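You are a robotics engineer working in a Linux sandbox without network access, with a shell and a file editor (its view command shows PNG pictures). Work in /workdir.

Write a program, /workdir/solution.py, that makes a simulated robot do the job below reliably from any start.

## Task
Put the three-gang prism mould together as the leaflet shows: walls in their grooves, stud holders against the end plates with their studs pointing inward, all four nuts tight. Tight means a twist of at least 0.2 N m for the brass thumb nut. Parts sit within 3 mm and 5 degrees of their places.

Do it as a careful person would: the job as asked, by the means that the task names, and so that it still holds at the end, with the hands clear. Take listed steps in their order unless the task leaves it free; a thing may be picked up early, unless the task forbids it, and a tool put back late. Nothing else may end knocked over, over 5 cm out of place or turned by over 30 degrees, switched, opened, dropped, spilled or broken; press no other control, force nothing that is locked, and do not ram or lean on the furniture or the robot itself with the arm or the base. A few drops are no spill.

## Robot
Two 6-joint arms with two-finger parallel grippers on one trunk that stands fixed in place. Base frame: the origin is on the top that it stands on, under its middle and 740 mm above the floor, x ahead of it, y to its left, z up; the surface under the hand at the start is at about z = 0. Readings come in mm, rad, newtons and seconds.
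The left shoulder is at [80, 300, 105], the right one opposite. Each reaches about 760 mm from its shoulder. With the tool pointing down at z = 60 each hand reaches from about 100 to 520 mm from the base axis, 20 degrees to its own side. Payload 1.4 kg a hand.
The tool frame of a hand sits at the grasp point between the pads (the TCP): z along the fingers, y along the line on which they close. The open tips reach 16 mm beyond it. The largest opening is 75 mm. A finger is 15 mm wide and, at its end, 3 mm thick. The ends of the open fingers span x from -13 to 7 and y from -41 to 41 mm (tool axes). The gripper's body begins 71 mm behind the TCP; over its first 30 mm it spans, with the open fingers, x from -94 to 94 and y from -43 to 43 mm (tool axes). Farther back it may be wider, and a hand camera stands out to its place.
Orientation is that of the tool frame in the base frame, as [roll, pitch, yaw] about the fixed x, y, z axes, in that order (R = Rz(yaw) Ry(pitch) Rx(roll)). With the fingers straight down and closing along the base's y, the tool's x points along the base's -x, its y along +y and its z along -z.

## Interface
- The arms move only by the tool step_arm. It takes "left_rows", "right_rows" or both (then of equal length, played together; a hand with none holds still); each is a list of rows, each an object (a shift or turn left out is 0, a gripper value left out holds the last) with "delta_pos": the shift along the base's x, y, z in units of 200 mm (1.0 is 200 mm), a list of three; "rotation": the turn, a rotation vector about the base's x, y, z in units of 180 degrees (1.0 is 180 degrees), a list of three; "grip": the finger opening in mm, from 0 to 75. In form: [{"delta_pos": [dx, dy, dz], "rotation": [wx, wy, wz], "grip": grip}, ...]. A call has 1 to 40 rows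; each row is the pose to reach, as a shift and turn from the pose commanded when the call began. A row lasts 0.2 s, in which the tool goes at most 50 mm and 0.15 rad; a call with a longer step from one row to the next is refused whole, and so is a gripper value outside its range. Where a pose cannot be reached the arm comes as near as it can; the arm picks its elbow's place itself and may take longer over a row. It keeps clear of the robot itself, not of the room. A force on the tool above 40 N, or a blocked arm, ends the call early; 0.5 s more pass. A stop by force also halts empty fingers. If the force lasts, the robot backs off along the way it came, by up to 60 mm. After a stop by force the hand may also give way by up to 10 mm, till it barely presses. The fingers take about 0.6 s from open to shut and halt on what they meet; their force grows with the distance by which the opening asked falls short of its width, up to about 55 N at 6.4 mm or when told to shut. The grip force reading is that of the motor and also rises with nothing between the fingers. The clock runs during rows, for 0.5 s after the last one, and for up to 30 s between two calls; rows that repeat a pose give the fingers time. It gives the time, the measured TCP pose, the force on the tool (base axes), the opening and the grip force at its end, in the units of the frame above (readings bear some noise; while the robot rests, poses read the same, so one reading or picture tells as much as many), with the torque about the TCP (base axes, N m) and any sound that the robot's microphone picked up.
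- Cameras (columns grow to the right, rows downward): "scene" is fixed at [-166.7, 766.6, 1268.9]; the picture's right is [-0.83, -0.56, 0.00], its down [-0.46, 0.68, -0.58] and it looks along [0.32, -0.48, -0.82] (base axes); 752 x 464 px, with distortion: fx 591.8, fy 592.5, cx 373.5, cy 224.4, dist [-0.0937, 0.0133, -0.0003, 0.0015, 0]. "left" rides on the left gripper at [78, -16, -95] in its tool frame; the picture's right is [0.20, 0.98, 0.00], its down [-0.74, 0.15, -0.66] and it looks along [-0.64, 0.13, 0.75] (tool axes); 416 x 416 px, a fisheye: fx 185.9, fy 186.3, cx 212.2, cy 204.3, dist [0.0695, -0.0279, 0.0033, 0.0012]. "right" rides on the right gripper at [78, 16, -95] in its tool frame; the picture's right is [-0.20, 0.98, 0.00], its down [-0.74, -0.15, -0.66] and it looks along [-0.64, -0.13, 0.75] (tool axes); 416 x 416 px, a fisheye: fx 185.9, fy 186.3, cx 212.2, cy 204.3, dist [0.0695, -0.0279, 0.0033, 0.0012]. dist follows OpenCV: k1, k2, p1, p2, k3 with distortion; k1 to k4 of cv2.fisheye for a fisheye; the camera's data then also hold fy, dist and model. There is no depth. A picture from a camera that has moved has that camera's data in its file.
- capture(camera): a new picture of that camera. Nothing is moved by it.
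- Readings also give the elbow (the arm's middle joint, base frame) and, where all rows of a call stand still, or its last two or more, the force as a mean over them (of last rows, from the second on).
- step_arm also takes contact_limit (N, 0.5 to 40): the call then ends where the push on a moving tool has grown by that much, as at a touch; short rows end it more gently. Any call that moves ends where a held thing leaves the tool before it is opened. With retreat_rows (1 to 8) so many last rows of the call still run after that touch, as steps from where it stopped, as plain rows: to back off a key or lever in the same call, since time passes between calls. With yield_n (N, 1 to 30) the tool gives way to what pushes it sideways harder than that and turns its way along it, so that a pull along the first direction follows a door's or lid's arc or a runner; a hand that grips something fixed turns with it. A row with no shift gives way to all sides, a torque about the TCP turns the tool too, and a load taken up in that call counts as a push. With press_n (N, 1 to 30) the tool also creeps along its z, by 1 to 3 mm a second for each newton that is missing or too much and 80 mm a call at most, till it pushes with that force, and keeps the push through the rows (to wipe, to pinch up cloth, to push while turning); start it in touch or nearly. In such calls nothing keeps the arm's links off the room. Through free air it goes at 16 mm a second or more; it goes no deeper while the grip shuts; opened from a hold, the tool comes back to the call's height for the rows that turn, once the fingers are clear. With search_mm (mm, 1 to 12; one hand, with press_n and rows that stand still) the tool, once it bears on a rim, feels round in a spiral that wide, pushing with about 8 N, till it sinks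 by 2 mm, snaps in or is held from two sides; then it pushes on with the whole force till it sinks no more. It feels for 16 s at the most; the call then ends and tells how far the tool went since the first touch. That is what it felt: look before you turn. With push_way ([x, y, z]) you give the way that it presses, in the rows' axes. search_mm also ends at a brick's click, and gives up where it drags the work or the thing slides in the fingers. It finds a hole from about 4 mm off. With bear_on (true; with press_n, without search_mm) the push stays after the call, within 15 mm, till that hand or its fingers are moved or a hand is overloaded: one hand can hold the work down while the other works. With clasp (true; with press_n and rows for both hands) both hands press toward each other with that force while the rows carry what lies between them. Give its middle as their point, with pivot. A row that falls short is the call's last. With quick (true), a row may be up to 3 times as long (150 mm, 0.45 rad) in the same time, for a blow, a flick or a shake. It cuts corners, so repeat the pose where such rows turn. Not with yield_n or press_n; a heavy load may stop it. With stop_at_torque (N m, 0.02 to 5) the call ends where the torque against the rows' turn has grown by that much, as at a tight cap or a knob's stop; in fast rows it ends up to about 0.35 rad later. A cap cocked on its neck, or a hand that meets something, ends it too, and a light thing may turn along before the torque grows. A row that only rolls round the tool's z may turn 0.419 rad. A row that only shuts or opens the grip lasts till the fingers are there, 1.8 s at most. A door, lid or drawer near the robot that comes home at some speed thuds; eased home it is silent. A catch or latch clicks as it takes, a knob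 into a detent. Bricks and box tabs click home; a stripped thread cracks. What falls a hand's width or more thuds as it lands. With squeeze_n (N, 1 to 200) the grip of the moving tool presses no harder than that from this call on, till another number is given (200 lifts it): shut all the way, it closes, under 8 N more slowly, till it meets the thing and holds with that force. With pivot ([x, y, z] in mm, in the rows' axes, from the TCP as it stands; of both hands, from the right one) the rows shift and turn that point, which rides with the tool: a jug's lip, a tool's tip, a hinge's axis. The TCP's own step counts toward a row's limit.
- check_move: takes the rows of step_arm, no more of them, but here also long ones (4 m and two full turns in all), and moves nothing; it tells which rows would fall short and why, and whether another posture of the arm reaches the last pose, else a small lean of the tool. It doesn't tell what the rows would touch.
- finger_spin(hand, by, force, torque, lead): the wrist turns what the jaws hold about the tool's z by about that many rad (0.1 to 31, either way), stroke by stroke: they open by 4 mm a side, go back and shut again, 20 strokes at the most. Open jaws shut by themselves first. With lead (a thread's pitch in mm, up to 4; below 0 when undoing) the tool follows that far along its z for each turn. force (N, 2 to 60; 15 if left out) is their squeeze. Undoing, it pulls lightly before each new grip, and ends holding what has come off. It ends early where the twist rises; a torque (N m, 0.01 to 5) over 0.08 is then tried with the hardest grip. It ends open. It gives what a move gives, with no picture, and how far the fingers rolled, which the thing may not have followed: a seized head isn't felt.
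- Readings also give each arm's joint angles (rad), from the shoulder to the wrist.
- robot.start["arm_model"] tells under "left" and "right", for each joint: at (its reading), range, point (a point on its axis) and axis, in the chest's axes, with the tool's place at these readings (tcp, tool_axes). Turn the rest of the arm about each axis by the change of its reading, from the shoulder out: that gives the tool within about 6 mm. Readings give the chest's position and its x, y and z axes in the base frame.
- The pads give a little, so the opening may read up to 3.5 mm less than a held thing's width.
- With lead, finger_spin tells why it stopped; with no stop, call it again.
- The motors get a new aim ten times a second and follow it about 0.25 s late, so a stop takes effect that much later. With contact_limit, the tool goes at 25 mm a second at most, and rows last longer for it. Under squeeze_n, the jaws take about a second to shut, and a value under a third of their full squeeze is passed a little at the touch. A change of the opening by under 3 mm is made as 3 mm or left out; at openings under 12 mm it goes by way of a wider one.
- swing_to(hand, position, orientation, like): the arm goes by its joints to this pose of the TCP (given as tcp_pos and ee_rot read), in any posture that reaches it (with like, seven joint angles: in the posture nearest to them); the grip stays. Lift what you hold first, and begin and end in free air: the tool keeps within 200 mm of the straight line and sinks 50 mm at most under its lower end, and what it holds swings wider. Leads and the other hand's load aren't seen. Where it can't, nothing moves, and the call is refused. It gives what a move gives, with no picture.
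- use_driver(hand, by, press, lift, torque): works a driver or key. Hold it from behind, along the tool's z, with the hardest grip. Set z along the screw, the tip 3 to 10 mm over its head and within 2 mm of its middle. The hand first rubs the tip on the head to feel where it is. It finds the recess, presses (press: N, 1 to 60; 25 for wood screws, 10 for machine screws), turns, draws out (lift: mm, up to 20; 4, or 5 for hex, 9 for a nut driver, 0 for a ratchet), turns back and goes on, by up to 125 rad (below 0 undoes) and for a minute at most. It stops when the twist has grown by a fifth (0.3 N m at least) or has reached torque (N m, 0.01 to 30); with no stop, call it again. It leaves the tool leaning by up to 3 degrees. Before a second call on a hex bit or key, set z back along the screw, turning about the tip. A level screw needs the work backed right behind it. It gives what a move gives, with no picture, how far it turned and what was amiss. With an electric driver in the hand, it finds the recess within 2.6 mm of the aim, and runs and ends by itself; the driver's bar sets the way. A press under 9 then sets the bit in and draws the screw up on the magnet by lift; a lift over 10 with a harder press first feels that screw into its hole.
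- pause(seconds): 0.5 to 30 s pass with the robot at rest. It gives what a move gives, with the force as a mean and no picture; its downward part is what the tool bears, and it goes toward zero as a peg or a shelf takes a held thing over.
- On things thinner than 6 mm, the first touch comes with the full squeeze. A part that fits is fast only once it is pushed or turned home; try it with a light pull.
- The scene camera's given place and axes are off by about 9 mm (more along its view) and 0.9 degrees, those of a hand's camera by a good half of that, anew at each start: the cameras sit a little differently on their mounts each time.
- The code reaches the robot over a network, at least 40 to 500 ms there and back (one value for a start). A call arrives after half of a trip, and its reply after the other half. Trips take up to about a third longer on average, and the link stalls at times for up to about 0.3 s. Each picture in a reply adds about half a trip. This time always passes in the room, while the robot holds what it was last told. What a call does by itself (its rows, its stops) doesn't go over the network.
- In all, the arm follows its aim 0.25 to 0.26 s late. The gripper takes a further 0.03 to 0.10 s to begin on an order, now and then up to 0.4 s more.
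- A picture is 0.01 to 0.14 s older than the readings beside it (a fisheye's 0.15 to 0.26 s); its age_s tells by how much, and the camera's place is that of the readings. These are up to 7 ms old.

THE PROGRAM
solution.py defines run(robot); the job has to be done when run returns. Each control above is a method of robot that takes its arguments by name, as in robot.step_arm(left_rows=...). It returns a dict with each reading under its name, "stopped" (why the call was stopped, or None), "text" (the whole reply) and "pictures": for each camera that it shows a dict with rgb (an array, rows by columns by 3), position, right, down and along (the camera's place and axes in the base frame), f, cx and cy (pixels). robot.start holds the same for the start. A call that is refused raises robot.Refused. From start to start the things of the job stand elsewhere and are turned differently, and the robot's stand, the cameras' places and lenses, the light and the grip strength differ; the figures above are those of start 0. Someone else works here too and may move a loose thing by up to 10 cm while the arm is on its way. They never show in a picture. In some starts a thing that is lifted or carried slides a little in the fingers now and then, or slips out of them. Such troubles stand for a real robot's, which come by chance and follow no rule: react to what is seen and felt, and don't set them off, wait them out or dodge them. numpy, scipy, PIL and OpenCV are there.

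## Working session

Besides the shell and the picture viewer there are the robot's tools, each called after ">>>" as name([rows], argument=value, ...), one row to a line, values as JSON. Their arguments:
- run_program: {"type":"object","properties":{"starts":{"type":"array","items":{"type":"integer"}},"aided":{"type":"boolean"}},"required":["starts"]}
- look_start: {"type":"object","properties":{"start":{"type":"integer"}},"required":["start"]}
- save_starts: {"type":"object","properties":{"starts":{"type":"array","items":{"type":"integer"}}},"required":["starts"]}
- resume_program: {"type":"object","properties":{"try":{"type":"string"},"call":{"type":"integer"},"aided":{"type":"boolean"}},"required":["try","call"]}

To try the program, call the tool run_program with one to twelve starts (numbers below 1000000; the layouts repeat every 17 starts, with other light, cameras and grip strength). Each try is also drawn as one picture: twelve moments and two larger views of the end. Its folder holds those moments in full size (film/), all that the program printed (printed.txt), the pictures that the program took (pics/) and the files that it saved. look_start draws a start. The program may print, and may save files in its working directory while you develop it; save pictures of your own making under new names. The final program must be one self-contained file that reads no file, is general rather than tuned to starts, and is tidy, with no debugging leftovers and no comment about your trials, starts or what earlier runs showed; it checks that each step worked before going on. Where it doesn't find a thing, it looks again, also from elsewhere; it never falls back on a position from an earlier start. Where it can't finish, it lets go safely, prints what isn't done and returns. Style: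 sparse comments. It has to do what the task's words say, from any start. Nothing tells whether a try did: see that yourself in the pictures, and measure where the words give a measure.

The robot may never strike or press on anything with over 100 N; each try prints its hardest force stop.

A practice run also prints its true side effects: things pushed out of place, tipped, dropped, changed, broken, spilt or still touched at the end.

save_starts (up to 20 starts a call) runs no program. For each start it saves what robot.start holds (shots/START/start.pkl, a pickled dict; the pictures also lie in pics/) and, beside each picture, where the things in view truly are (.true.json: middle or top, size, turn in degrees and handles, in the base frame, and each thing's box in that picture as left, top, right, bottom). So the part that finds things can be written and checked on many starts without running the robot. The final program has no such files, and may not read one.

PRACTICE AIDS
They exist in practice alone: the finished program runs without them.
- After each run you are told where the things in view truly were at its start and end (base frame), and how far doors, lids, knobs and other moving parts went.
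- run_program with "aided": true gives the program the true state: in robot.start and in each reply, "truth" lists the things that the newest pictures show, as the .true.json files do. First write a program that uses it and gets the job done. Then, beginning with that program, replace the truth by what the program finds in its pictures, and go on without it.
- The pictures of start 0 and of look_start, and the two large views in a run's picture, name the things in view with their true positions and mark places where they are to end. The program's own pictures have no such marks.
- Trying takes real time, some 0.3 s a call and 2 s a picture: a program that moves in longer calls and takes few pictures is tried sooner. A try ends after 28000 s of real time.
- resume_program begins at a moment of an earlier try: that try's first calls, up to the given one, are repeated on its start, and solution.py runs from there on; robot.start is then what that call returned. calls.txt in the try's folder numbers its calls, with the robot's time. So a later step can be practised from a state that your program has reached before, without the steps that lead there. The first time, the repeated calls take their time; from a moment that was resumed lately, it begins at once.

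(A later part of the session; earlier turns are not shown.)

```bash
cd /workdir; cat src/e_plan.py src/f_bench.py
```

```text
# ---------------------------------------------------------------- room to move, grasps

def hand_balls(name, opening):
    """Centres and radii of balls that cover the hand, in the tool's frame."""
    levels = [(16.5, -5, 2.3), (11, -10, 3.3), (5, -16, 4.4), (-3, -23, 5.8), (-11, -30, 7.3), (-20, -38, 11), (-30, -46, 15),
              (-40, -55, 19), (-50, -64, 23)]
    finger = [(x, t, z) for z, far, thick in levels for x in np.linspace(far, 6.4, int((6.4 - far) / 7) + 2) for t in (0, thick)]
    balls = [np.c_[finger_points(finger, side, opening), np.zeros(len(finger))] for side in (-1, 1)]
    y = camera_mount(name)[1, 3]
    body = [(x, y, -74, 18) for x in (-82, -60, -38, -14) for y in (-33, -11, 11, 33)]
    body += [(80, y, -100, 28), (50, 0.7 * y, -115, 18), (20, 0.4 * y, -125, 18), (-44, 0, -110, 42), (-44, 0, -155, 42), (-44, 0, -205, 62)]
    return np.vstack(balls + [body])


def part_balls(kind, radius):
    """Balls of this radius over a part's boxes."""
    grids = [np.stack(np.meshgrid(*[np.linspace(a, b, int((b - a) / 13) + 2) for a, b in box.T]), -1).reshape(-1, 3)
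             for box in SHAPES[kind].boxes]
    points = np.vstack(grids)
    return np.c_[points, np.full(len(points), radius)]


def clearance(centres, radii, obstacles, floor=True):
    """For each set of balls in a batch, the least distance (up to 30 mm) to the table and the obstacles."""
    least = np.minimum((centres[..., 2] - radii).min(-1), 30) if floor else np.full(centres.shape[:-2], 30.0)
    flat, radii = centres.reshape(-1, 3), np.broadcast_to(radii, centres.shape[:-1]).ravel()
    owner = np.repeat(np.arange(least.size), centres.shape[-2])
    least = np.array(least).ravel()
    low, high = flat.min(0) - 95, flat.max(0) + 95
    for boxes, T in obstacles:
        corners = apply(T, boxes.mean((0, 1))) + np.outer((-1, 1), np.abs(T[:3, :3]) @ np.ptp(boxes, axis=(0, 1)))
        if (corners[0] > high).any() or (corners[1] < low).any():
            continue
        local = apply(inv(T), flat)
        outside = np.maximum(boxes[:, 0].min(0) - local, local - boxes[:, 1].max(0)).max(1)
        near = np.flatnonzero(outside - radii < least[owner])
        d = np.maximum(boxes[:, 0] - local[near, None], local[near, None] - boxes[:, 1])
        distance = np.linalg.norm(np.maximum(d, 0), axis=-1) + np.minimum(d.max(-1), 0)
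        np.minimum.at(least, owner[near], distance.min(1) - radii[near])
    return least.reshape(centres.shape[:-2])


def room_for(balls, poses, obstacles, floor=True):
    return clearance(apply(poses, balls[:, :3]), balls[:, 3], obstacles, floor)


def grasps(eye, tips, tilts, shifts=(0,), yaws=(0,)):
    """Tool poses that close along an upright part's y, with the fingertips at these heights and the camera above eye, and their costs."""
    corners = finger_points(FINGER_OUTLINE[1:4] + [(6.4, 0, 16.4)], 1, 0)
    poses, costs = [], []
    for tip, yaw, tilt, shift in product(tips, yaws, tilts, shifts):
        R = rot(Y * tilt * DEG) @ DOWN
        pad = R @ (0, 0, 6 if tip < 15 else 11)
        poses.append(frame(turn=Z * yaw * DEG) @ frame((shift - pad[0], 0, tip - (corners @ R.T)[:, 2].min()), R))
        costs.append((tilt / 20) ** 2 + abs(shift) / 8 + (tip - tips[0]) / 6)
    sighted = apply(np.array(poses), camera_mount("left")[:3, 3])[:, 2] > eye
    return np.array(poses)[sighted], np.array(costs)[sighted]


ON_BACK = frame((0, 19.5, 4), 90 * DEG * X)


def holder_grasps():
    """Grasps by the faces, and by the stud for a holder that lies on its back: the steepest of these can stand it up."""
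    faces, stud = grasps(75, (28,), TILTS, (-5, 0, 5), (0, 180)), grasps(0, (10.5,), (-48, -20, 0, 20, 44), yaws=(90, 270))
    poses, costs = np.concatenate([faces[0], inv(ON_BACK) @ stud[0]]), np.r_[faces[1], stud[1]]
    return poses[poses[:, 2, 2] < 0.01], costs[poses[:, 2, 2] < 0.01]


class Kind:
    """How a kind of part is handled: its name, its mass (kg), its width between the pads, how deep it goes into its seat,
    its grasps, and the turns (degrees) that leave it looking the same."""

    def __init__(self, name, mass, width, depth, holds, *turns):
        self.name, self.mass, self.depth = name, mass, depth
        self.grasps, self.costs = holds
        self.widths = np.where(np.abs(self.grasps[:, 1, 1]) > 0.5, width, 6)
        self.turns = np.array([np.eye(3)] + [rot(v * DEG) for v in turns])


TILTS = range(-42, 43, 6)
FLIPS = (180 * X, 180 * Y, 180 * Z)
KINDS = dict(end=Kind("end plate", 0.70, 14, 58, grasps(76, (12, 21), TILTS, (0, -9, 9, -18, 18), (0, 180)), 180 * Y),
             wall=Kind("wall", 0.57, 10, 40, grasps(76, (12, 21), TILTS, (0, -9, 9, -18, 18)), *FLIPS),
             holder=Kind("stud holder", 0.11, 8, 40, holder_grasps(), 90 * Y, 180 * Y, 270 * Y),
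             bar=Kind("clamp bar", 0.40, 30, 18, grasps(46, (2.5,), range(-24, 25, 6), (0, -8, 8)), *FLIPS),
             nut=Kind("thumb nut", 0.07, 26, 8, grasps(30, (4,), range(-48, 49, 6)), *[a * Z for a in range(10, 360, 10)]))


def twins(kind, pose):
    """The poses that look the same as this one and stand as nearly upright as any of them."""
    poses = np.array([pose @ frame(middle_of(kind), R) @ frame(-middle_of(kind)) for R in KINDS[kind].turns])
    return poses[poses[:, 2, 2] > poses[:, 2, 2].max() - 0.1]


def seats(kind):
    """The places of a kind of part, in the base plate's frame."""
    if kind == "end":
        return [flat_pose(s * STUD_X, 0, PLATE, s * np.pi / 2) for s in (1, -1)]
    if kind == "wall":
        return [flat_pose(0, y, PLATE, 0) for y in GROOVES]
    if kind == "holder":
        return [flat_pose(s * (STUD_X - 11), y, PLATE, s * np.pi / 2) for s in (1, -1) for y in BAYS]
    if kind == "bar":
        return [flat_pose(s * STUD_X, 0, PLATE + HEIGHT, np.pi / 2) for s in (1, -1)]
    return [flat_pose(x, y, PLATE + HEIGHT + BAR, 0) for x in (STUD_X, -STUD_X) for y in (STUD_Y, -STUD_Y)]


def hold_costs(arm, tools, obstacles, lift, opening):
    """How awkward each of these tool poses is, also when lifted; infinite where it cannot be taken."""
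    stack = np.stack([tools, shifted(tools, Z * lift)])
    room = arm.solve(stack)[1].min(0)
    costs = np.where(room > 0.05, 0.1 / np.maximum(room, 0.05), np.inf)
    opening = np.broadcast_to(opening, costs.shape)
    for width in np.unique(opening) if obstacles is not None else ():
        good = np.isfinite(costs) & (opening == width)
        if good.any():
            clear = room_for(hand_balls(arm.name, width), stack[:, good], obstacles).min(0)
            costs[good] += np.where(clear > 1.2, 3 / np.maximum(clear, 1.2), np.inf)
    return costs


# ---------------------------------------------------------------- the bench: what stands where, and how to get about

class Part:
    def __init__(self, kind, pose):
        self.kind, self.pose, self.shape = kind, pose, SHAPES[kind]
        self.seat, self.handled, self.tight = None, False, False


POSTS = np.array([[(-45, -45, 0), (45, 45, 900)]] + [box for y in (-300, 300) for box in (
    [(20, y - 45, 0), (110, y + 45, 150)], [(22, y - 102, 0), (98, y + 102, 20)])], float)
PARTITION = np.array([[(-900, 85, 0), (900, 300, 900)]], float)
ARM_SLACK = prior((2, 2, 1.5), 0.6)


def slab(height):
    return np.array([[(-200, -900, 0), (1000, 900, height)]], float), np.eye(4)


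class Bench:
    def __init__(self, robot):
        self.robot = robot
        self.arms = [Arm(robot, "left"), Arm(robot, "right")]
        self.parts = []
        self.base = self.leaflet = self.top = None
        self.sightings, self.views = [], []
        self.fixtures = [(POSTS, np.eye(4))]
        self.unseen = [slab(50)]
        self.hints, self.ghosts = [], []
        self.upset, self.setbacks = False, 0
        self.rng = np.random.default_rng(0)

    def obstacles(self, *skip):
        return self.fixtures + self.unseen + [(p.shape.boxes, p.pose) for p in self.parts if p not in skip]

    def scenery(self, *skip):
        return [(p.shape, p.pose) for p in self.parts if p not in skip]

    def mould(self):
        return [self.base] + [p for p in self.parts if p.seat is not None]

    def look(self, arm=None):
        """A picture from a hand's camera or the scene's, with a mask of what the robot leaves open."""
        view = arm.look() if arm else View(self.robot.capture(camera="scene")["pictures"]["scene"])
        view.open = view.clear.copy()
        for other in self.arms:
            if other.part:
                other.part.pose = other.pose() @ other.held
            centres, radii = other.body()
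            count = 16 if other is arm else None
            blot(view, view.open, centres[:count], radii[:count])
        return view

    def balls(self, arm):
        balls = hand_balls(arm.name, arm.opening)
        if arm.part:
            held = part_balls(arm.part.kind, 0)
            balls = np.vstack([balls, np.c_[apply(arm.held, held[:, :3]), held[:, 3]]])
        return balls

    def elbow_room(self, arm, q):
        """For each posture, the least gap of the arm to the mast and the partition, and of the hand to its own arm."""
        bones = arm.bones(q)
        hand = hand_balls(arm.name, arm.opening)[-22:]
        own = np.linalg.norm(apply(arm.pose(q), hand[:, :3])[:, :, None] - bones[:, None, 4:15], axis=-1) - hand[:, 3:] - 42
        return np.minimum(clearance(bones[:, 8:], 40, [(POSTS[:1], np.eye(4))] + self.fixtures[1:]), own.min((1, 2)))

    def raised(self, arm, q, height):
        """A posture with the tool straight above where it is, or else with the arm lifted from the shoulder."""
        T = arm.pose(q)
        rise = max(0.0, height - T[2, 3])
        up, room = arm.solve(shifted(T, Z * rise))
        return up if room > 0.05 else q + np.eye(6)[1] * rise / arm.chain.jacobian(q)[2, 1]

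    def travel(self, arm, goal, speed=200.0):
        """Takes the hand to these joint readings on a way that keeps clear of everything."""
        for other in self.arms:
            if other is not arm and not other.parked:
                self.park(other)
        self.route(arm, goal, speed)

    def route(self, arm, goal, speed=200.0):
        start, balls, obstacles = arm.q, self.balls(arm), self.obstacles(arm.part)
        ways = [[start, goal]]
        for pull in (0, 0.5, 1):
            for height in (100, 130, 170) if pull == 0 else (130,):
                ups = [self.raised(arm, q, height) for q in (start, goal)]
                pulled = [q + pull * (arm.home - q) * (0, 1, 1, 1, 0, 0) for q in ups]
                ways.append([start, ups[0]] + (pulled if pull else []) + [ups[1], goal])
        room = lambda q: np.minimum(room_for(balls, arm.pose(q), obstacles), self.elbow_room(arm, q) + 18)
        ends = room(np.array([start, goal]))
        best = (-np.inf, None)
        for way in ways:
            path = np.vstack([np.linspace(a, b, 2 + int(np.abs(b - a).max() / 0.04)) for a, b in zip(way, way[1:])])
            poses = arm.pose(path)
            away = [np.linalg.norm(apply(poses, balls[::9, :3]) - apply(poses[i], balls[::9, :3]), axis=-1).max(-1) for i in (0, -1)]
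            need = np.minimum(18, np.minimum(*[end - 1.5 + 0.15 * d for end, d in zip(ends, away)]))
            spare = (room(path) - need).min()
            best = max(best, (spare, way), key=lambda entry: entry[0])
            if spare > 0:
                break
        log("route", arm.name, len(best[1]), best[0])  # dbg
        if best[0] < -8:
            raise Blocked("there is no free way for the %s hand" % arm.name)
        arm.parked = False
        way = [q for q, before in zip(best[1][1:], best[1]) if np.abs(q - before).max() > 1e-3]
        for q in way:
            lead = arm.drag(q) * np.sign(q - arm.q) * (np.abs(q - arm.q) > 0.002)
            arm.glide(arm.aim_for(q) + lead, speed, rest=int(q is way[-1]))

    def park(self, arm):
        self.route(arm, arm.home)
        arm.parked = True

    def viewpoints(self, arm, target, distances, count, margin=29):
        """Random postures, clear of everything, in which the hand's camera has the target well in view."""
        rng, foot = self.rng, arm.chain.point[0]
        heading = np.arctan2(*(target - foot)[1::-1])
        R = (axis_turns(Z, heading) @ axis_turns(Y, rng.uniform(-0.75, 0.2, count)) @ axis_turns(X, rng.normal(0, 0.2, count))
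             @ axis_turns(Z, rng.uniform(-1.8, 1.8, count)) @ DOWN)
        ray = unit(np.c_[rng.normal(0, 0.15, count), rng.uniform(-0.75, -0.2, count), np.ones(count)])
        sight = apply(arm.mount, ray * rng.uniform(*distances, (count, 1)))
        tools = np.tile(np.eye(4), (count, 1, 1))
        tools[:, :3, :3], tools[:, :3, 3] = R, target - (R @ sight[..., None])[..., 0]
        q, room = arm.solve(tools)
        good = np.flatnonzero(room > 0.12)
        if len(good):
            good = good[(room_for(self.balls(arm), tools[good], self.obstacles(arm.part)) >= margin) & (self.elbow_room(arm, q[good]) > 15)]
        return q[good], tools[good]

    def in_view(self, arm, tools, points):
        """Which points the hand's camera would show from each of these poses of the tool."""
        eyes = tools @ arm.mount
        return arm.view.shows(arm.view.project((points - eyes[:, None, :3, 3]) @ eyes[:, :3, :3]), arm.view.clear)

    def visit(self, arm, postures):
        """Goes to the first of these postures that has a free way to it, and gives its number."""
        for i, posture in enumerate(postures[:6]):
            try:
                self.travel(arm, posture)
                return i
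            except Blocked:
                continue

    # ------------------------------------------------------------ calibration

    def find_mount(self, arm):
        """Where the camera sits on the hand, from the outline of the open fingers."""
        nominal = camera_mount(arm.name)
        view = View(self.robot.capture(camera=arm.name)["pictures"][arm.name])
        view.pose = nominal
        spread = joined(prior(3.5, 0.3), np.r_[6 * nominal[:3, 2], 0, 0, 0][:, None])
        for widen in (1, 2):
            fit = Fit([view], [(finger_shape(arm.width), np.eye(4))], spread * np.repeat((widen, 1), 3)[:, None], (0, 0, 0), seek=8)
            log("mount", arm.name, fit.nudge[:3], fit.support)  # dbg
            if fit.support > 0.85:
                arm.mount, arm.view = inv(fit.moved(np.eye(4))) @ nominal, view
                mask_hand(view, arm.mount, arm.width)
                return True
        return False

    def sight_base(self, arm, spread):
        view, tool = self.look(arm), arm.pose()
        fit = Fit([view], [(self.base.shape, self.base.pose)], spread, tool[:3, 3], self.scenery(self.base), seek=5)
        show("calib", view, fit)  # dbg
        if fit.support > 0.7 and fit.seen > 50:
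            self.note_base(arm, view, fit.moved(self.base.pose), 3 * np.linalg.inv(fit.info + np.linalg.inv(4 * spread @ spread.T)))

    def note_base(self, arm, view, seen, noise):
        slack = arm.chain.jacobian(arm.q) * (0.0015, 0.0015, 0.002, 0.004, 0.004, 0.004)
        noise = noise + slack @ slack.T + prior(0.3, 0.1) ** 2
        self.sightings.append((arm, arm.q, inv(seen) @ arm.pose(), np.linalg.inv(np.linalg.cholesky(noise))))
        self.views.append(view)
        self.adjust()

    def adjust(self):
        """The arms' errors and the base plate's place that best explain all sightings of the plate."""
        spread = np.r_[ERROR_SPREAD, ERROR_SPREAD, 30, 30, 0.1]
        mean = np.r_[ERROR_MEAN, ERROR_MEAN, self.base.pose[:2, 3], yaw_of(self.base.pose)]
        state = np.r_[self.arms[0].error, self.arms[1].error, mean[26:]]
        for _ in range(3):
            rows, misses = [np.diag(1 / spread)], [(mean - state) / spread]
            for arm, q, tool, whiten in self.sightings:
                T = self.base.pose @ tool
                miss = whiten @ gap(arm.pose(q), T)
                slope = np.zeros((6, 29))
                first = 13 * self.arms.index(arm)
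                slope[:, first:first + 13] = arm.error_slope(q)
                slope[:, 26:] = -about(np.eye(6)[:, [0, 1, 5]], self.base.pose[:3, 3], T[:3, 3])
                trust = 1 / np.sqrt(1 + miss @ miss / 30) if len(self.sightings) > 3 else 1
                rows.append(trust * whiten @ slope)
                misses.append(trust * miss)
            state = state + np.linalg.lstsq(np.vstack(rows) * spread, np.concatenate(misses), rcond=None)[0] * spread
            self.arms[0].error, self.arms[1].error = state[:13], state[13:26]
            self.base.pose = flat_pose(state[26], state[27], 0, state[28])
        for view, (arm, _, tool, _) in zip(self.views, self.sightings):
            view.pose = self.base.pose @ tool @ arm.mount
        log("adjust", np.array([np.linalg.norm(m) for m in misses[1:]]).round(1))  # dbg

    def calibrate(self, arm, wanted=8):
        """Looks at the base plate from postures that tell most about the arm's errors."""
        known = np.eye(13)
        for attempt in range(2 * wanted):
            done = sum(s[0] is arm for s in self.sightings)
            if done >= wanted:
                break
            postures, tools = self.viewpoints(arm, self.base.pose[:3, 3], (190, 300) if done else (260, 340), 600)
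            shown = self.in_view(arm, tools, apply(self.base.pose, self.base.shape.samples[::9, 0] * (1.15, 1.15, 1))).mean(1)
            postures = postures[np.argsort(-shown)[:max(3, len(shown) * (done + 1) // (done + 4))]]
            postures = self.rng.permutation(postures)[:60]
            slopes = np.array([np.linalg.solve(prior(1, 0.3), arm.error_slope(q)) * ERROR_SPREAD for q in postures])
            order = np.argsort([0.3 * np.abs(q - arm.q).max() - np.linalg.slogdet(known + s.T @ s)[1] for q, s in zip(postures, slopes)])
            taken = self.visit(arm, postures[order])
            if taken is not None:
                known += slopes[order[taken]].T @ slopes[order[taken]]
                self.sight_base(arm, prior(14, 2.5) if done < 2 else prior(6, 1.8) if done < 4 else prior(3, 1))
        log("error", arm.name, arm.error[:10] * 1000, arm.error[10:], self.base.pose[:2, 3], yaw_of(self.base.pose) / DEG)  # dbg
        if sum(s[0] is arm for s in self.sightings) < wanted / 2:
            raise Trouble("the %s hand's camera does not make out the base plate" % arm.name)
```

```bash
cd /workdir; cat src/fa_survey.py
```

```text
# ---------------------------------------------------------------- finding the parts

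class Survey(Bench):
    def put_leaflet(self, pose):
        """Notes the leaflet, and the partition that stands behind it."""
        self.leaflet = Part("leaflet", pose)
        self.parts = [p for p in self.parts if p.kind != "leaflet"] + [self.leaflet]
        self.fixtures[1:] = [(PARTITION, flat_pose(pose[0, 3], pose[1, 3], 0, yaw_of(pose)))]

    def fold_up(self):
        """Draws both arms in and finds where their cameras sit."""
        for arm in self.arms:
            self.route(arm, np.r_[arm.q[0], arm.home[1:]])
            found = self.find_mount(arm)
            for pan in (0.5, -0.4, 1):
                if not found:
                    self.route(arm, arm.home * (pan, 1, 1, 1, 1, 1))
                    found = self.find_mount(arm)
            self.park(arm)
            if not found:
                raise Trouble("the %s hand's camera does not make out its fingers" % arm.name)

    def overview(self):
        """Notes the leaflet from the scene camera's pictures, and gives the likely poses of the base plate."""
        found = dict(leaflet=[], base=[])
        for pan in (1, -0.7, 0.2):
            for arm in self.arms:
                self.route(arm, arm.home * (pan, 1, 1, 1, 1, 1))
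            view = self.look()
            for kind, entries in found.items():
                for _, T in Hunt(view, kind, lambda _: 0, self.rng).run(view.open, count=5000)[:5]:
                    fit = Fit([view], [(SHAPES[kind], T)], prior((12, 12, 4), (1, 1, 3)), T[:3, 3])
                    entries.append((fit.merit * min(fit.seen / 60, 1), fit.moved(T)))
                entries.sort(key=lambda entry: -entry[0])
                log(kind, [(round(s, 2), *T[:2, 3].round()) for s, T in entries[:4]])  # dbg
            show("first", view, parts=[(SHAPES[k], e[0][1]) for k, e in found.items()])  # dbg
            if all(entries and entries[0][0] > 0.45 for entries in found.values()):
                break
        for arm in self.arms:
            self.park(arm)
        if not found["leaflet"]:
            raise Trouble("the leaflet is not to be seen")
        self.put_leaflet(found["leaflet"][0][1])
        ahead = apply(self.fixtures[1][1], (0, -215, 0))
        return [T for _, T in found["base"] if np.linalg.norm(T[:3, 3] - ahead) < 200][:2]

    def find_base(self, guesses):
        """Finds the base plate before the leaflet with a hand's camera, while that is not yet calibrated."""
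        for attempt in range(6):
            target = guesses[0][:3, 3] if guesses and attempt < 4 else apply(self.fixtures[1][1], (0, -215, 0))
            arm = sorted(self.arms, key=lambda arm: -arm.side * target[1])[attempt % 2]
            postures, tools = self.viewpoints(arm, target, (270, 350), 1500)
            shown = self.in_view(arm, tools, target + 170 * axis_turns(Z, np.arange(24) * np.pi / 12) @ X).mean(1)
            aside = np.linalg.norm(((tools @ arm.mount)[:, :3, 3] - target)[:, :2], axis=1)
            if self.visit(arm, postures[np.argsort(aside / 500 - shown)]) is None:
                continue
            view, tool = self.look(arm), arm.pose()[:3, 3]
            near = view.open - blot(view, view.open.copy(), target[None], 110)
            tries = [(T, prior(10, 2.5)) for _, T in Hunt(view, "base", lambda _: -20, self.rng).run(near, 1, (25, 0.04, 0.04))[:3]]
            tries += [(T, joined(about(prior(8, 2.5), tool, T[:3, 3]), prior((14, 14, 0), (0, 0, 2)))) for T in guesses]
            fits = [(Fit([view], [(SHAPES["base"], T)], spread, T[:3, 3], seek=5), T) for T, spread in tries]
            fit, T = max(fits, key=lambda entry: entry[0].merit * min(entry[0].seen, 100), default=(None, None))
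            log("base", [(round(f.support, 2), round(f.seen), *f.moved(T)[:3, 3].round()) for f, T in fits])  # dbg
            show("first", view, fit)  # dbg
            if fit and fit.support > 0.75 and fit.seen > 60:
                T = fit.moved(T) @ frame(turn=Z * np.pi * (T[1, 0] < 0))
                self.base = Part("base", flat_pose(T[0, 3], T[1, 3], 0, yaw_of(T)))
                self.parts.append(self.base)
                self.note_base(arm, view, T, prior(3, 0.7) ** 2)
                return
        raise Trouble("the base plate is not to be seen")

    def get_bearings(self):
        """Finds the leaflet and the base plate, and calibrates both arms on the plate."""
        self.parts, self.sightings, self.views = [], [], []
        guesses = self.overview()
        self.unseen = [slab(50), (SHAPES["leaflet"].boxes + [[(-25, 0, 0), (25, 25, 25)]], self.leaflet.pose)]
        self.find_base(guesses)
        for arm in sorted(self.arms, key=lambda arm: arm.parked):
            self.calibrate(arm)
        offsets = [(self.base.pose - T)[:3, 3] * (1, 1, 0) for T in guesses if np.linalg.norm((self.base.pose - T)[:2, 3]) < 60]
        T = shifted(self.leaflet.pose, offsets[0] if offsets else 0)
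        fit = Fit(self.best_views("leaflet", T, self.views), [(SHAPES["leaflet"], T)], prior((10, 10, 2), (1, 0.5, 2)), T[:3, 3], self.scenery(self.leaflet))
        log("leaflet", T[:3, 3], fit.nudge, fit.support, fit.seen)  # dbg
        self.put_leaflet(fit.moved(T) if fit.support > 0.5 else T)

    # ------------------------------------------------------------ where to look

    def find_edges(self, views):
        """Notes the bench top's frame and how far it reaches to the sides and the front, from where the views show its colour."""
        grid = np.array([(x, y, 0.0) for x in range(-840, 841, 12) for y in range(-560, 441, 12)])
        middle = self.fixtures[1][1] @ frame((0, -300, 0))
        votes, weights = np.full(len(grid), 0.001), np.full(len(grid), 0.005)
        for view in views:
            P = apply(inv(view.pose) @ middle, grid)
            uv = view.project(P)
            weight = view.shows(uv, view.open) * (P[:, 2] > 0) * (300 / np.linalg.norm(P, axis=1)) ** 4
            votes += weight * (1 - 2 * np.maximum(sample(view.colour("steel"), uv), sample(view.colour("blue"), uv)))
            weights += weight
        options = []
        for yaw in np.arange(-12, 13) * DEG:
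            x, y, _ = (grid @ rot(Z * yaw)).T
            sums = [np.bincount((out[band] / 12).astype(int), (votes / weights)[band]).cumsum() for out, band in (
                (-x, (x < 0) & (abs(y) < 320)), (x, (x > 0) & (abs(y) < 320)), (-y, (y < 0) & (abs(x) < 480)))]
            options.append((sum(s.max() for s in sums), yaw, [12 * s.argmax() + 12 for s in sums]))
        _, yaw, (left, right, front) = max(options)
        self.top = middle @ frame(turn=Z * yaw), np.array([(-max(left, 450), -max(front, 300)), (max(right, 450), 370)])
        log("bench", yaw / DEG, left, right, front)  # dbg

    def on_bench(self, points, margin=0):
        local, (low, high) = apply(inv(self.top[0]), points)[..., :2], self.top[1]
        return ((local > low + margin) & (local < high - margin)).all(-1)

    def table(self):
        """Points over the bench top that nothing fixed covers."""
        points = np.array([(x, y, 20.0) for x in range(-140, 900, 40) for y in range(-760, 761, 40)])
        points = points[self.on_bench(points, 20)]
        return points[clearance(points[:, None], np.zeros(1), self.fixtures + [(self.leaflet.shape.boxes, self.leaflet.pose)], False) > 15]

    def covered(self, view, eyes, points, mask):
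        """How well a camera like the view's, at each of these poses, shows each point within a mask."""
        P = (points - eyes[:, None, :3, 3]) @ eyes[:, :3, :3]
        distance = np.linalg.norm(P, axis=-1)
        steep = (eyes[:, None, 2, 3] - points[:, 2]) / distance
        return (view.shows(view.project(P), mask) * ramp(distance, 520, 340) * ramp(steep, 0.45, 0.7)
                * ramp(P[..., 2] / distance, 0.42, 0.68))

    def shown(self, view, points, *skip):
        return self.covered(view, view.pose[None], points, view.open)[0] * ~hidden(points, view, self.scenery(*skip))

    def best_views(self, kind, T, views, count=3):
        points = apply(T, corners_of(kind))
        worth = [self.shown(v, points, self.leaflet).mean() / np.linalg.norm(v.pose[:3, 3] - T[:3, 3]) for v in views]
        return [views[i] for i in np.argsort(worth)[::-1][:count] if worth[i] >= 0.3 * max(worth)]

    def explore(self, points, views, least):
        """Adds the picture that does most to show each of these points twice with its surroundings, if one is worth taking."""
        inner = lambda mask: cv2.erode(mask, cv2.getStructuringElement(cv2.MORPH_ELLIPSE, (31, 31)))
        shown = [self.covered(view, view.pose[None], points, inner(view.open))[0] for view in views]
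        wanted = np.clip(1 - 0.65 * sum(shown, np.zeros(len(points))), 0, 1)
        options = []
        for arm in [arm for arm in self.arms if arm.part] or self.arms:
            mine = wanted * (np.linalg.norm(points - arm.chain.point[0], axis=1) < 850)
            for target in points[self.rng.choice(len(points), 10, p=mine / mine.sum())] if mine.sum() > 0.1 else []:
                postures, tools = self.viewpoints(arm, target, (230, 430), 80)
                if len(postures):
                    gain = np.minimum(0.65 * self.covered(arm.view, tools @ arm.mount, points, inner(arm.view.clear)), wanted).sum(1)
                    gain *= (0.75 if arm.parked else 1) / (1 + 0.1 * np.abs(postures - arm.q).max(1))
                    options.append((gain.max(), arm, postures[gain.argmax()]))
        for gain, arm, posture in sorted(options, key=lambda entry: -entry[0])[:5]:
            if gain > least and self.visit(arm, [posture]) is not None:
                views.append(self.look(arm))
                log("explore", gain, wanted.sum())  # dbg
                show("survey", views[-1])  # dbg
                return True
        return False

    # ------------------------------------------------------------ what the pictures show

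    def floor(self, places):
        """The height of what lies under these places: the table, the rack or the mould."""
        height = np.zeros(len(places))
        for part in self.mould() + [p for p in self.parts if p.kind == "rack"]:
            size = part.shape.boxes[0, 1]
            inside = (np.abs(apply(inv(part.pose), np.c_[places, height])[:, :2]) < size[:2]).all(1)
            height[inside] = np.maximum(height[inside], part.pose[2, 3] + size[2])
        return height

    def fresh(self, view, kind, loose):
        """The pixels that show the bench, less those that known things of this kind's colour take up."""
        h, w = view.mask.shape
        eye, grid = view.pose[:3, 3], np.stack(np.meshgrid(np.arange(2, w, 4), np.arange(2, h, 4)), -1)
        rays = view.rays(grid.reshape(-1, 2)) @ view.pose[:3, :3].T
        ground = eye + rays * (-eye[2] / np.minimum(rays[:, 2:], -0.01))
        free = self.on_bench(ground, -20) & (rays[:, 2] < -0.3)
        known = [p for p in self.parts if p is self.leaflet or COLOURS[p.kind] == COLOURS[kind] and not (loose and p is self.base)]
        for boxes, T in self.fixtures[:1] + [(p.shape.boxes, p.pose) for p in known]:
            free[free] = ~blocked(apply(inv(T), ground[free]), apply(inv(T), eye), boxes + [[-4] * 3, [4] * 3])
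        return view.open * cv2.resize(free.reshape(grid.shape[:2]).astype(np.uint8), (w, h), interpolation=cv2.INTER_NEAREST)

    def rested(self, kind, T):
        """The pose near this one in which the part rests on what is under it."""
        middle, R = apply(T, middle_of(kind)), T[:3, :3]
        ups = [R @ rot(-X * rest * DEG) @ up for rest in RESTS[kind] for up in (Z, -Z)] + [R @ X, -R @ X] * (kind in ("holder", "nut"))
        up = max(ups, key=lambda up: up[2])
        if up[2] > np.cos(6 * DEG):
            R = rot(unit(np.cross(up, Z)) * np.arccos(min(up[2], 1))) @ R
        points = (part_balls(kind, 0)[:, :3] - middle_of(kind)) @ R.T
        floors = np.zeros(len(points)) if kind == "rack" else self.floor(middle[:2] + points[:, :2])
        heights = np.r_[np.unique(floors) - points[:, 2].min(), (floors - points[:, 2]).max()]
        middle[2] = heights[np.argmin(np.abs(heights - middle[2]))]
        return frame(middle, R) @ frame(-middle_of(kind))

    def weigh(self, kind, T, views, others, lean=1.0):
        """How well the views bear out a part near this pose, how much of it they show, and its pose."""
        shape, centre = SHAPES[kind], apply(T, middle_of(kind))
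        spread = prior((5, 5, 3.5), (lean, lean, max(lean, 250 / np.ptp(shape.boxes[..., 0]))))
        rows = []
        for view in views:
            fit = Fit([view], [(shape, T)], spread, centre, others, seek=2)
            pose = fit.moved(T)
            merit = fit.merit * ramp(share(view, COLOURS[kind], tinted(kind, pose), others), 0.1, 0.6)
            if kind == "holder":
                stud = apply(pose, np.linspace((0, 8, 19.5), (0, 16, 19.5), 6))
                merit *= ramp(share(view, "steel", stud, others + [(BARE_HOLDER, pose)], 0.3), -0.6, 0.4)
            if fit.seen > 10:
                rows.append((merit, fit.seen, fit.nudge))
        if not rows:
            return 0.0, 0.0, T
        merit, seen, nudges = map(np.array, zip(*rows))
        nudge = np.average(nudges, 0, seen * np.maximum(merit, 0.01) ** 3)
        return merit @ seen / seen.sum(), seen.sum(), nudged(frame(centre), nudge) @ frame(-centre) @ T

    def overlaps(self, kind, T):
        things = [(p.shape.boxes, p.pose) for p in self.parts if p.kind not in ("rack", "base") or kind == "rack"]
        core = np.c_[middle_of(kind) + 0.6 * (part_balls(kind, 0)[:, :3] - middle_of(kind)), part_balls(kind, 0)[:, 3]]
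        return room_for(core, T[None], things + self.fixtures[:1], False)[0] < -1

    def missing(self, *kinds):
        return sum(COUNTS[kind] - sum(p.kind == kind for p in self.parts) for kind in kinds or KINDS)

    def candidates(self, views, kinds, loose):
        """Unlike poses, the likeliest first, in which these views may show the missing parts."""
        pool, kept = [], []
        for view, kind in product(views, [kind for kind in kinds if self.missing(kind)]):
            hunt, fresh = Hunt(view, kind, (lambda _: 0) if kind == "rack" else self.floor, self.rng), self.fresh(view, kind, loose)
            found = hunt.run(fresh, 3, (6, 0.1, 0.25), 5000) if loose else hunt.run(fresh)
            pool += [(score, kind, T) for score, T in found if score > 0.35]
        for _, kind, T in sorted(pool, key=lambda entry: -entry[0]):
            marks = np.r_[apply(T, middle_of(kind)), 30 * np.abs(T[:3, :2]).ravel()]
            if not any(k == kind and np.abs(marks - m).max() < 5 for k, m in kept):
                kept.append((kind, marks))
                if self.missing(kind) and not self.overlaps(kind, T):
                    yield kind, T

    def find_rack(self, views):
        results = [self.weigh(kind, T, self.best_views(kind, T, views), self.scenery())
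                   for kind, T in islice(self.candidates(views, ["rack"], False), 8)]
        merit, _, T = max(results, key=lambda entry: entry[0], default=(0, 0, None))
        log("rack", sorted(round(r[0], 2) for r in results))  # dbg
        if merit > 0.3:
            self.parts.append(Part("rack", self.rested("rack", T)))

    def detect(self, views, loose=False, fresh=0):
        """Adds the missing parts that these views, or the last so many, show, the plainest first; loose ones may lie in any way."""
        doubtful = []
        for kind, T in islice(self.candidates(views[-fresh:], KINDS, loose), 20 if fresh else 80):
            shown, lean = self.best_views(kind, T, views), 4.0 if loose or kind == "holder" else 1.0
            results = [self.weigh(k, pose, shown, self.scenery(), lean) + (k,) for k, pose in rivals(kind, T)]
            merit, seen, T, kind = max(results, key=lambda entry: entry[0])
            merit *= ramp(seen, 15, 25 if kind in ("nut", "holder") else 70)
            if merit > 0.7:
                self.admit(kind, T)
            elif merit > 0.55 and all(np.linalg.norm(T[:3, 3] - place) > 30 for place in self.ghosts):
                doubtful.append((min(merit, self.weigh(kind, self.rested(kind, T), shown, self.scenery(), lean)[0]), kind, T))
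            log("weighed", kind, [round(r[0], 2) for r in results], seen, T[:3, 3].round(), round(yaw_of(T) / DEG), T[2, :3]) if merit > 0.55 else 0  # dbg
        for merit, kind, T in sorted(doubtful, key=lambda entry: -entry[0]):
            if merit > 0.55:
                self.admit(kind, T)

    def admit(self, kind, T):
        """Adds a part at the resting pose near this one, if it can be there."""
        pose = self.rested(kind, T)
        middle = apply(pose, middle_of(kind))
        beside = room_for(part_balls(kind, 0), pose[None], [(self.leaflet.shape.boxes, self.leaflet.pose)], False)[0]
        on_plate = (np.abs(apply(inv(self.base.pose), middle)[:2]) < (145, 120)).all()
        expected = COLOURS[kind] != "steel" or not on_plate or any(np.linalg.norm(hint - middle) < 150 for hint in self.hints)
        if expected and self.missing(kind) and not self.overlaps(kind, pose) and self.on_bench(middle, 12) and beside > 3 and abs(pose[2, 3] - T[2, 3]) < 12:
            self.parts.append(Part(kind, pose))
            log("found", kind, pose[:3, 3].round())  # dbg

    def survey(self, views):
        """Looks all over the bench for the rack and the parts."""
        self.unseen = [slab(50)]
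        for _ in range(20):
            self.find_edges(self.views + views)
            if not self.explore(self.table(), views, 3.5):
                break
        if self.missing("rack"):
            self.find_rack(views)
        self.detect(views)
        self.detect(views, True)
        self.search()

    def search(self):
        """Looks for missing parts, first where they were last known to be."""
        table = self.table()
        areas = [table[np.linalg.norm((table - hint)[:, :2], axis=1) < radius] for radius in (90, 180) for hint in self.hints]
        self.unseen, taken = [slab(80)], []
        for points in areas + [table]:
            views = []
            while self.missing() and len(points) and len(views) < 20 and self.explore(points, views, 0.006 * len(points) + 0.7):
                taken.append(views[-1])
                if self.missing("rack") and self.missing("holder"):
                    self.find_rack(taken)
                self.detect(taken, fresh=1)
                self.detect(taken, True, fresh=1)
        self.unseen, self.hints = [], []

    def lose(self, part):
        log("LOST", part.kind, part.pose[:3, 3])  # dbg
        self.parts.remove(part)
        self.hints.append(part.pose[:3, 3])
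        if not part.handled:
            self.ghosts.append(part.pose[:3, 3])

    def review(self, view, place, target=None):
        """Brings the loose things round a place up to date from a view; False if one is gone or is not as it was taken to be."""
        same = True
        loose = [p for p in self.parts if p.kind in COUNTS and p.seat is None and all(p is not arm.part for arm in self.arms)]
        for part in sorted(loose, key=lambda p: (p is target, p.kind != "rack")):
            away = clearance(place[None, None], np.zeros(1) + 150, [(part.shape.boxes, part.pose)], False)[0] + 150
            shown = self.shown(view, apply(part.pose, corners_of(part.kind) * (0.9, 0.9, 1)), part).mean()
            if part is not target and (away > 160 or shown < 0.35):
                continue
            lean = 4.0 if part.kind == "holder" else 1.0 if abs(part.pose[2, 2]) > 0.999 else 3.0
            looks = [(k, T) for k, T in rivals(part.kind, part.pose) if k == part.kind][:2 if part is target else 1]
            results = [self.weigh(k, T, [view], self.scenery(part), lean) for k, T in looks]
            flipped = len(results) > 1 and results[1][0] > results[0][0] + 0.06
            merit, seen, T = results[int(flipped)]
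            log("review", part.kind, part is target, shown, [round(r[0], 2) for r in results], seen, gap(part.pose, T)[:3])  # dbg
            if merit > (0.35 if part.kind == "rack" else 0.45) and (away < 100 or part is target):
                part.pose, same = self.rested(part.kind, T), same and not flipped
            elif part is target or merit < 0.15 and shown > 0.6 and part.kind != "rack":
                self.lose(part)
                same = False
        return same
```

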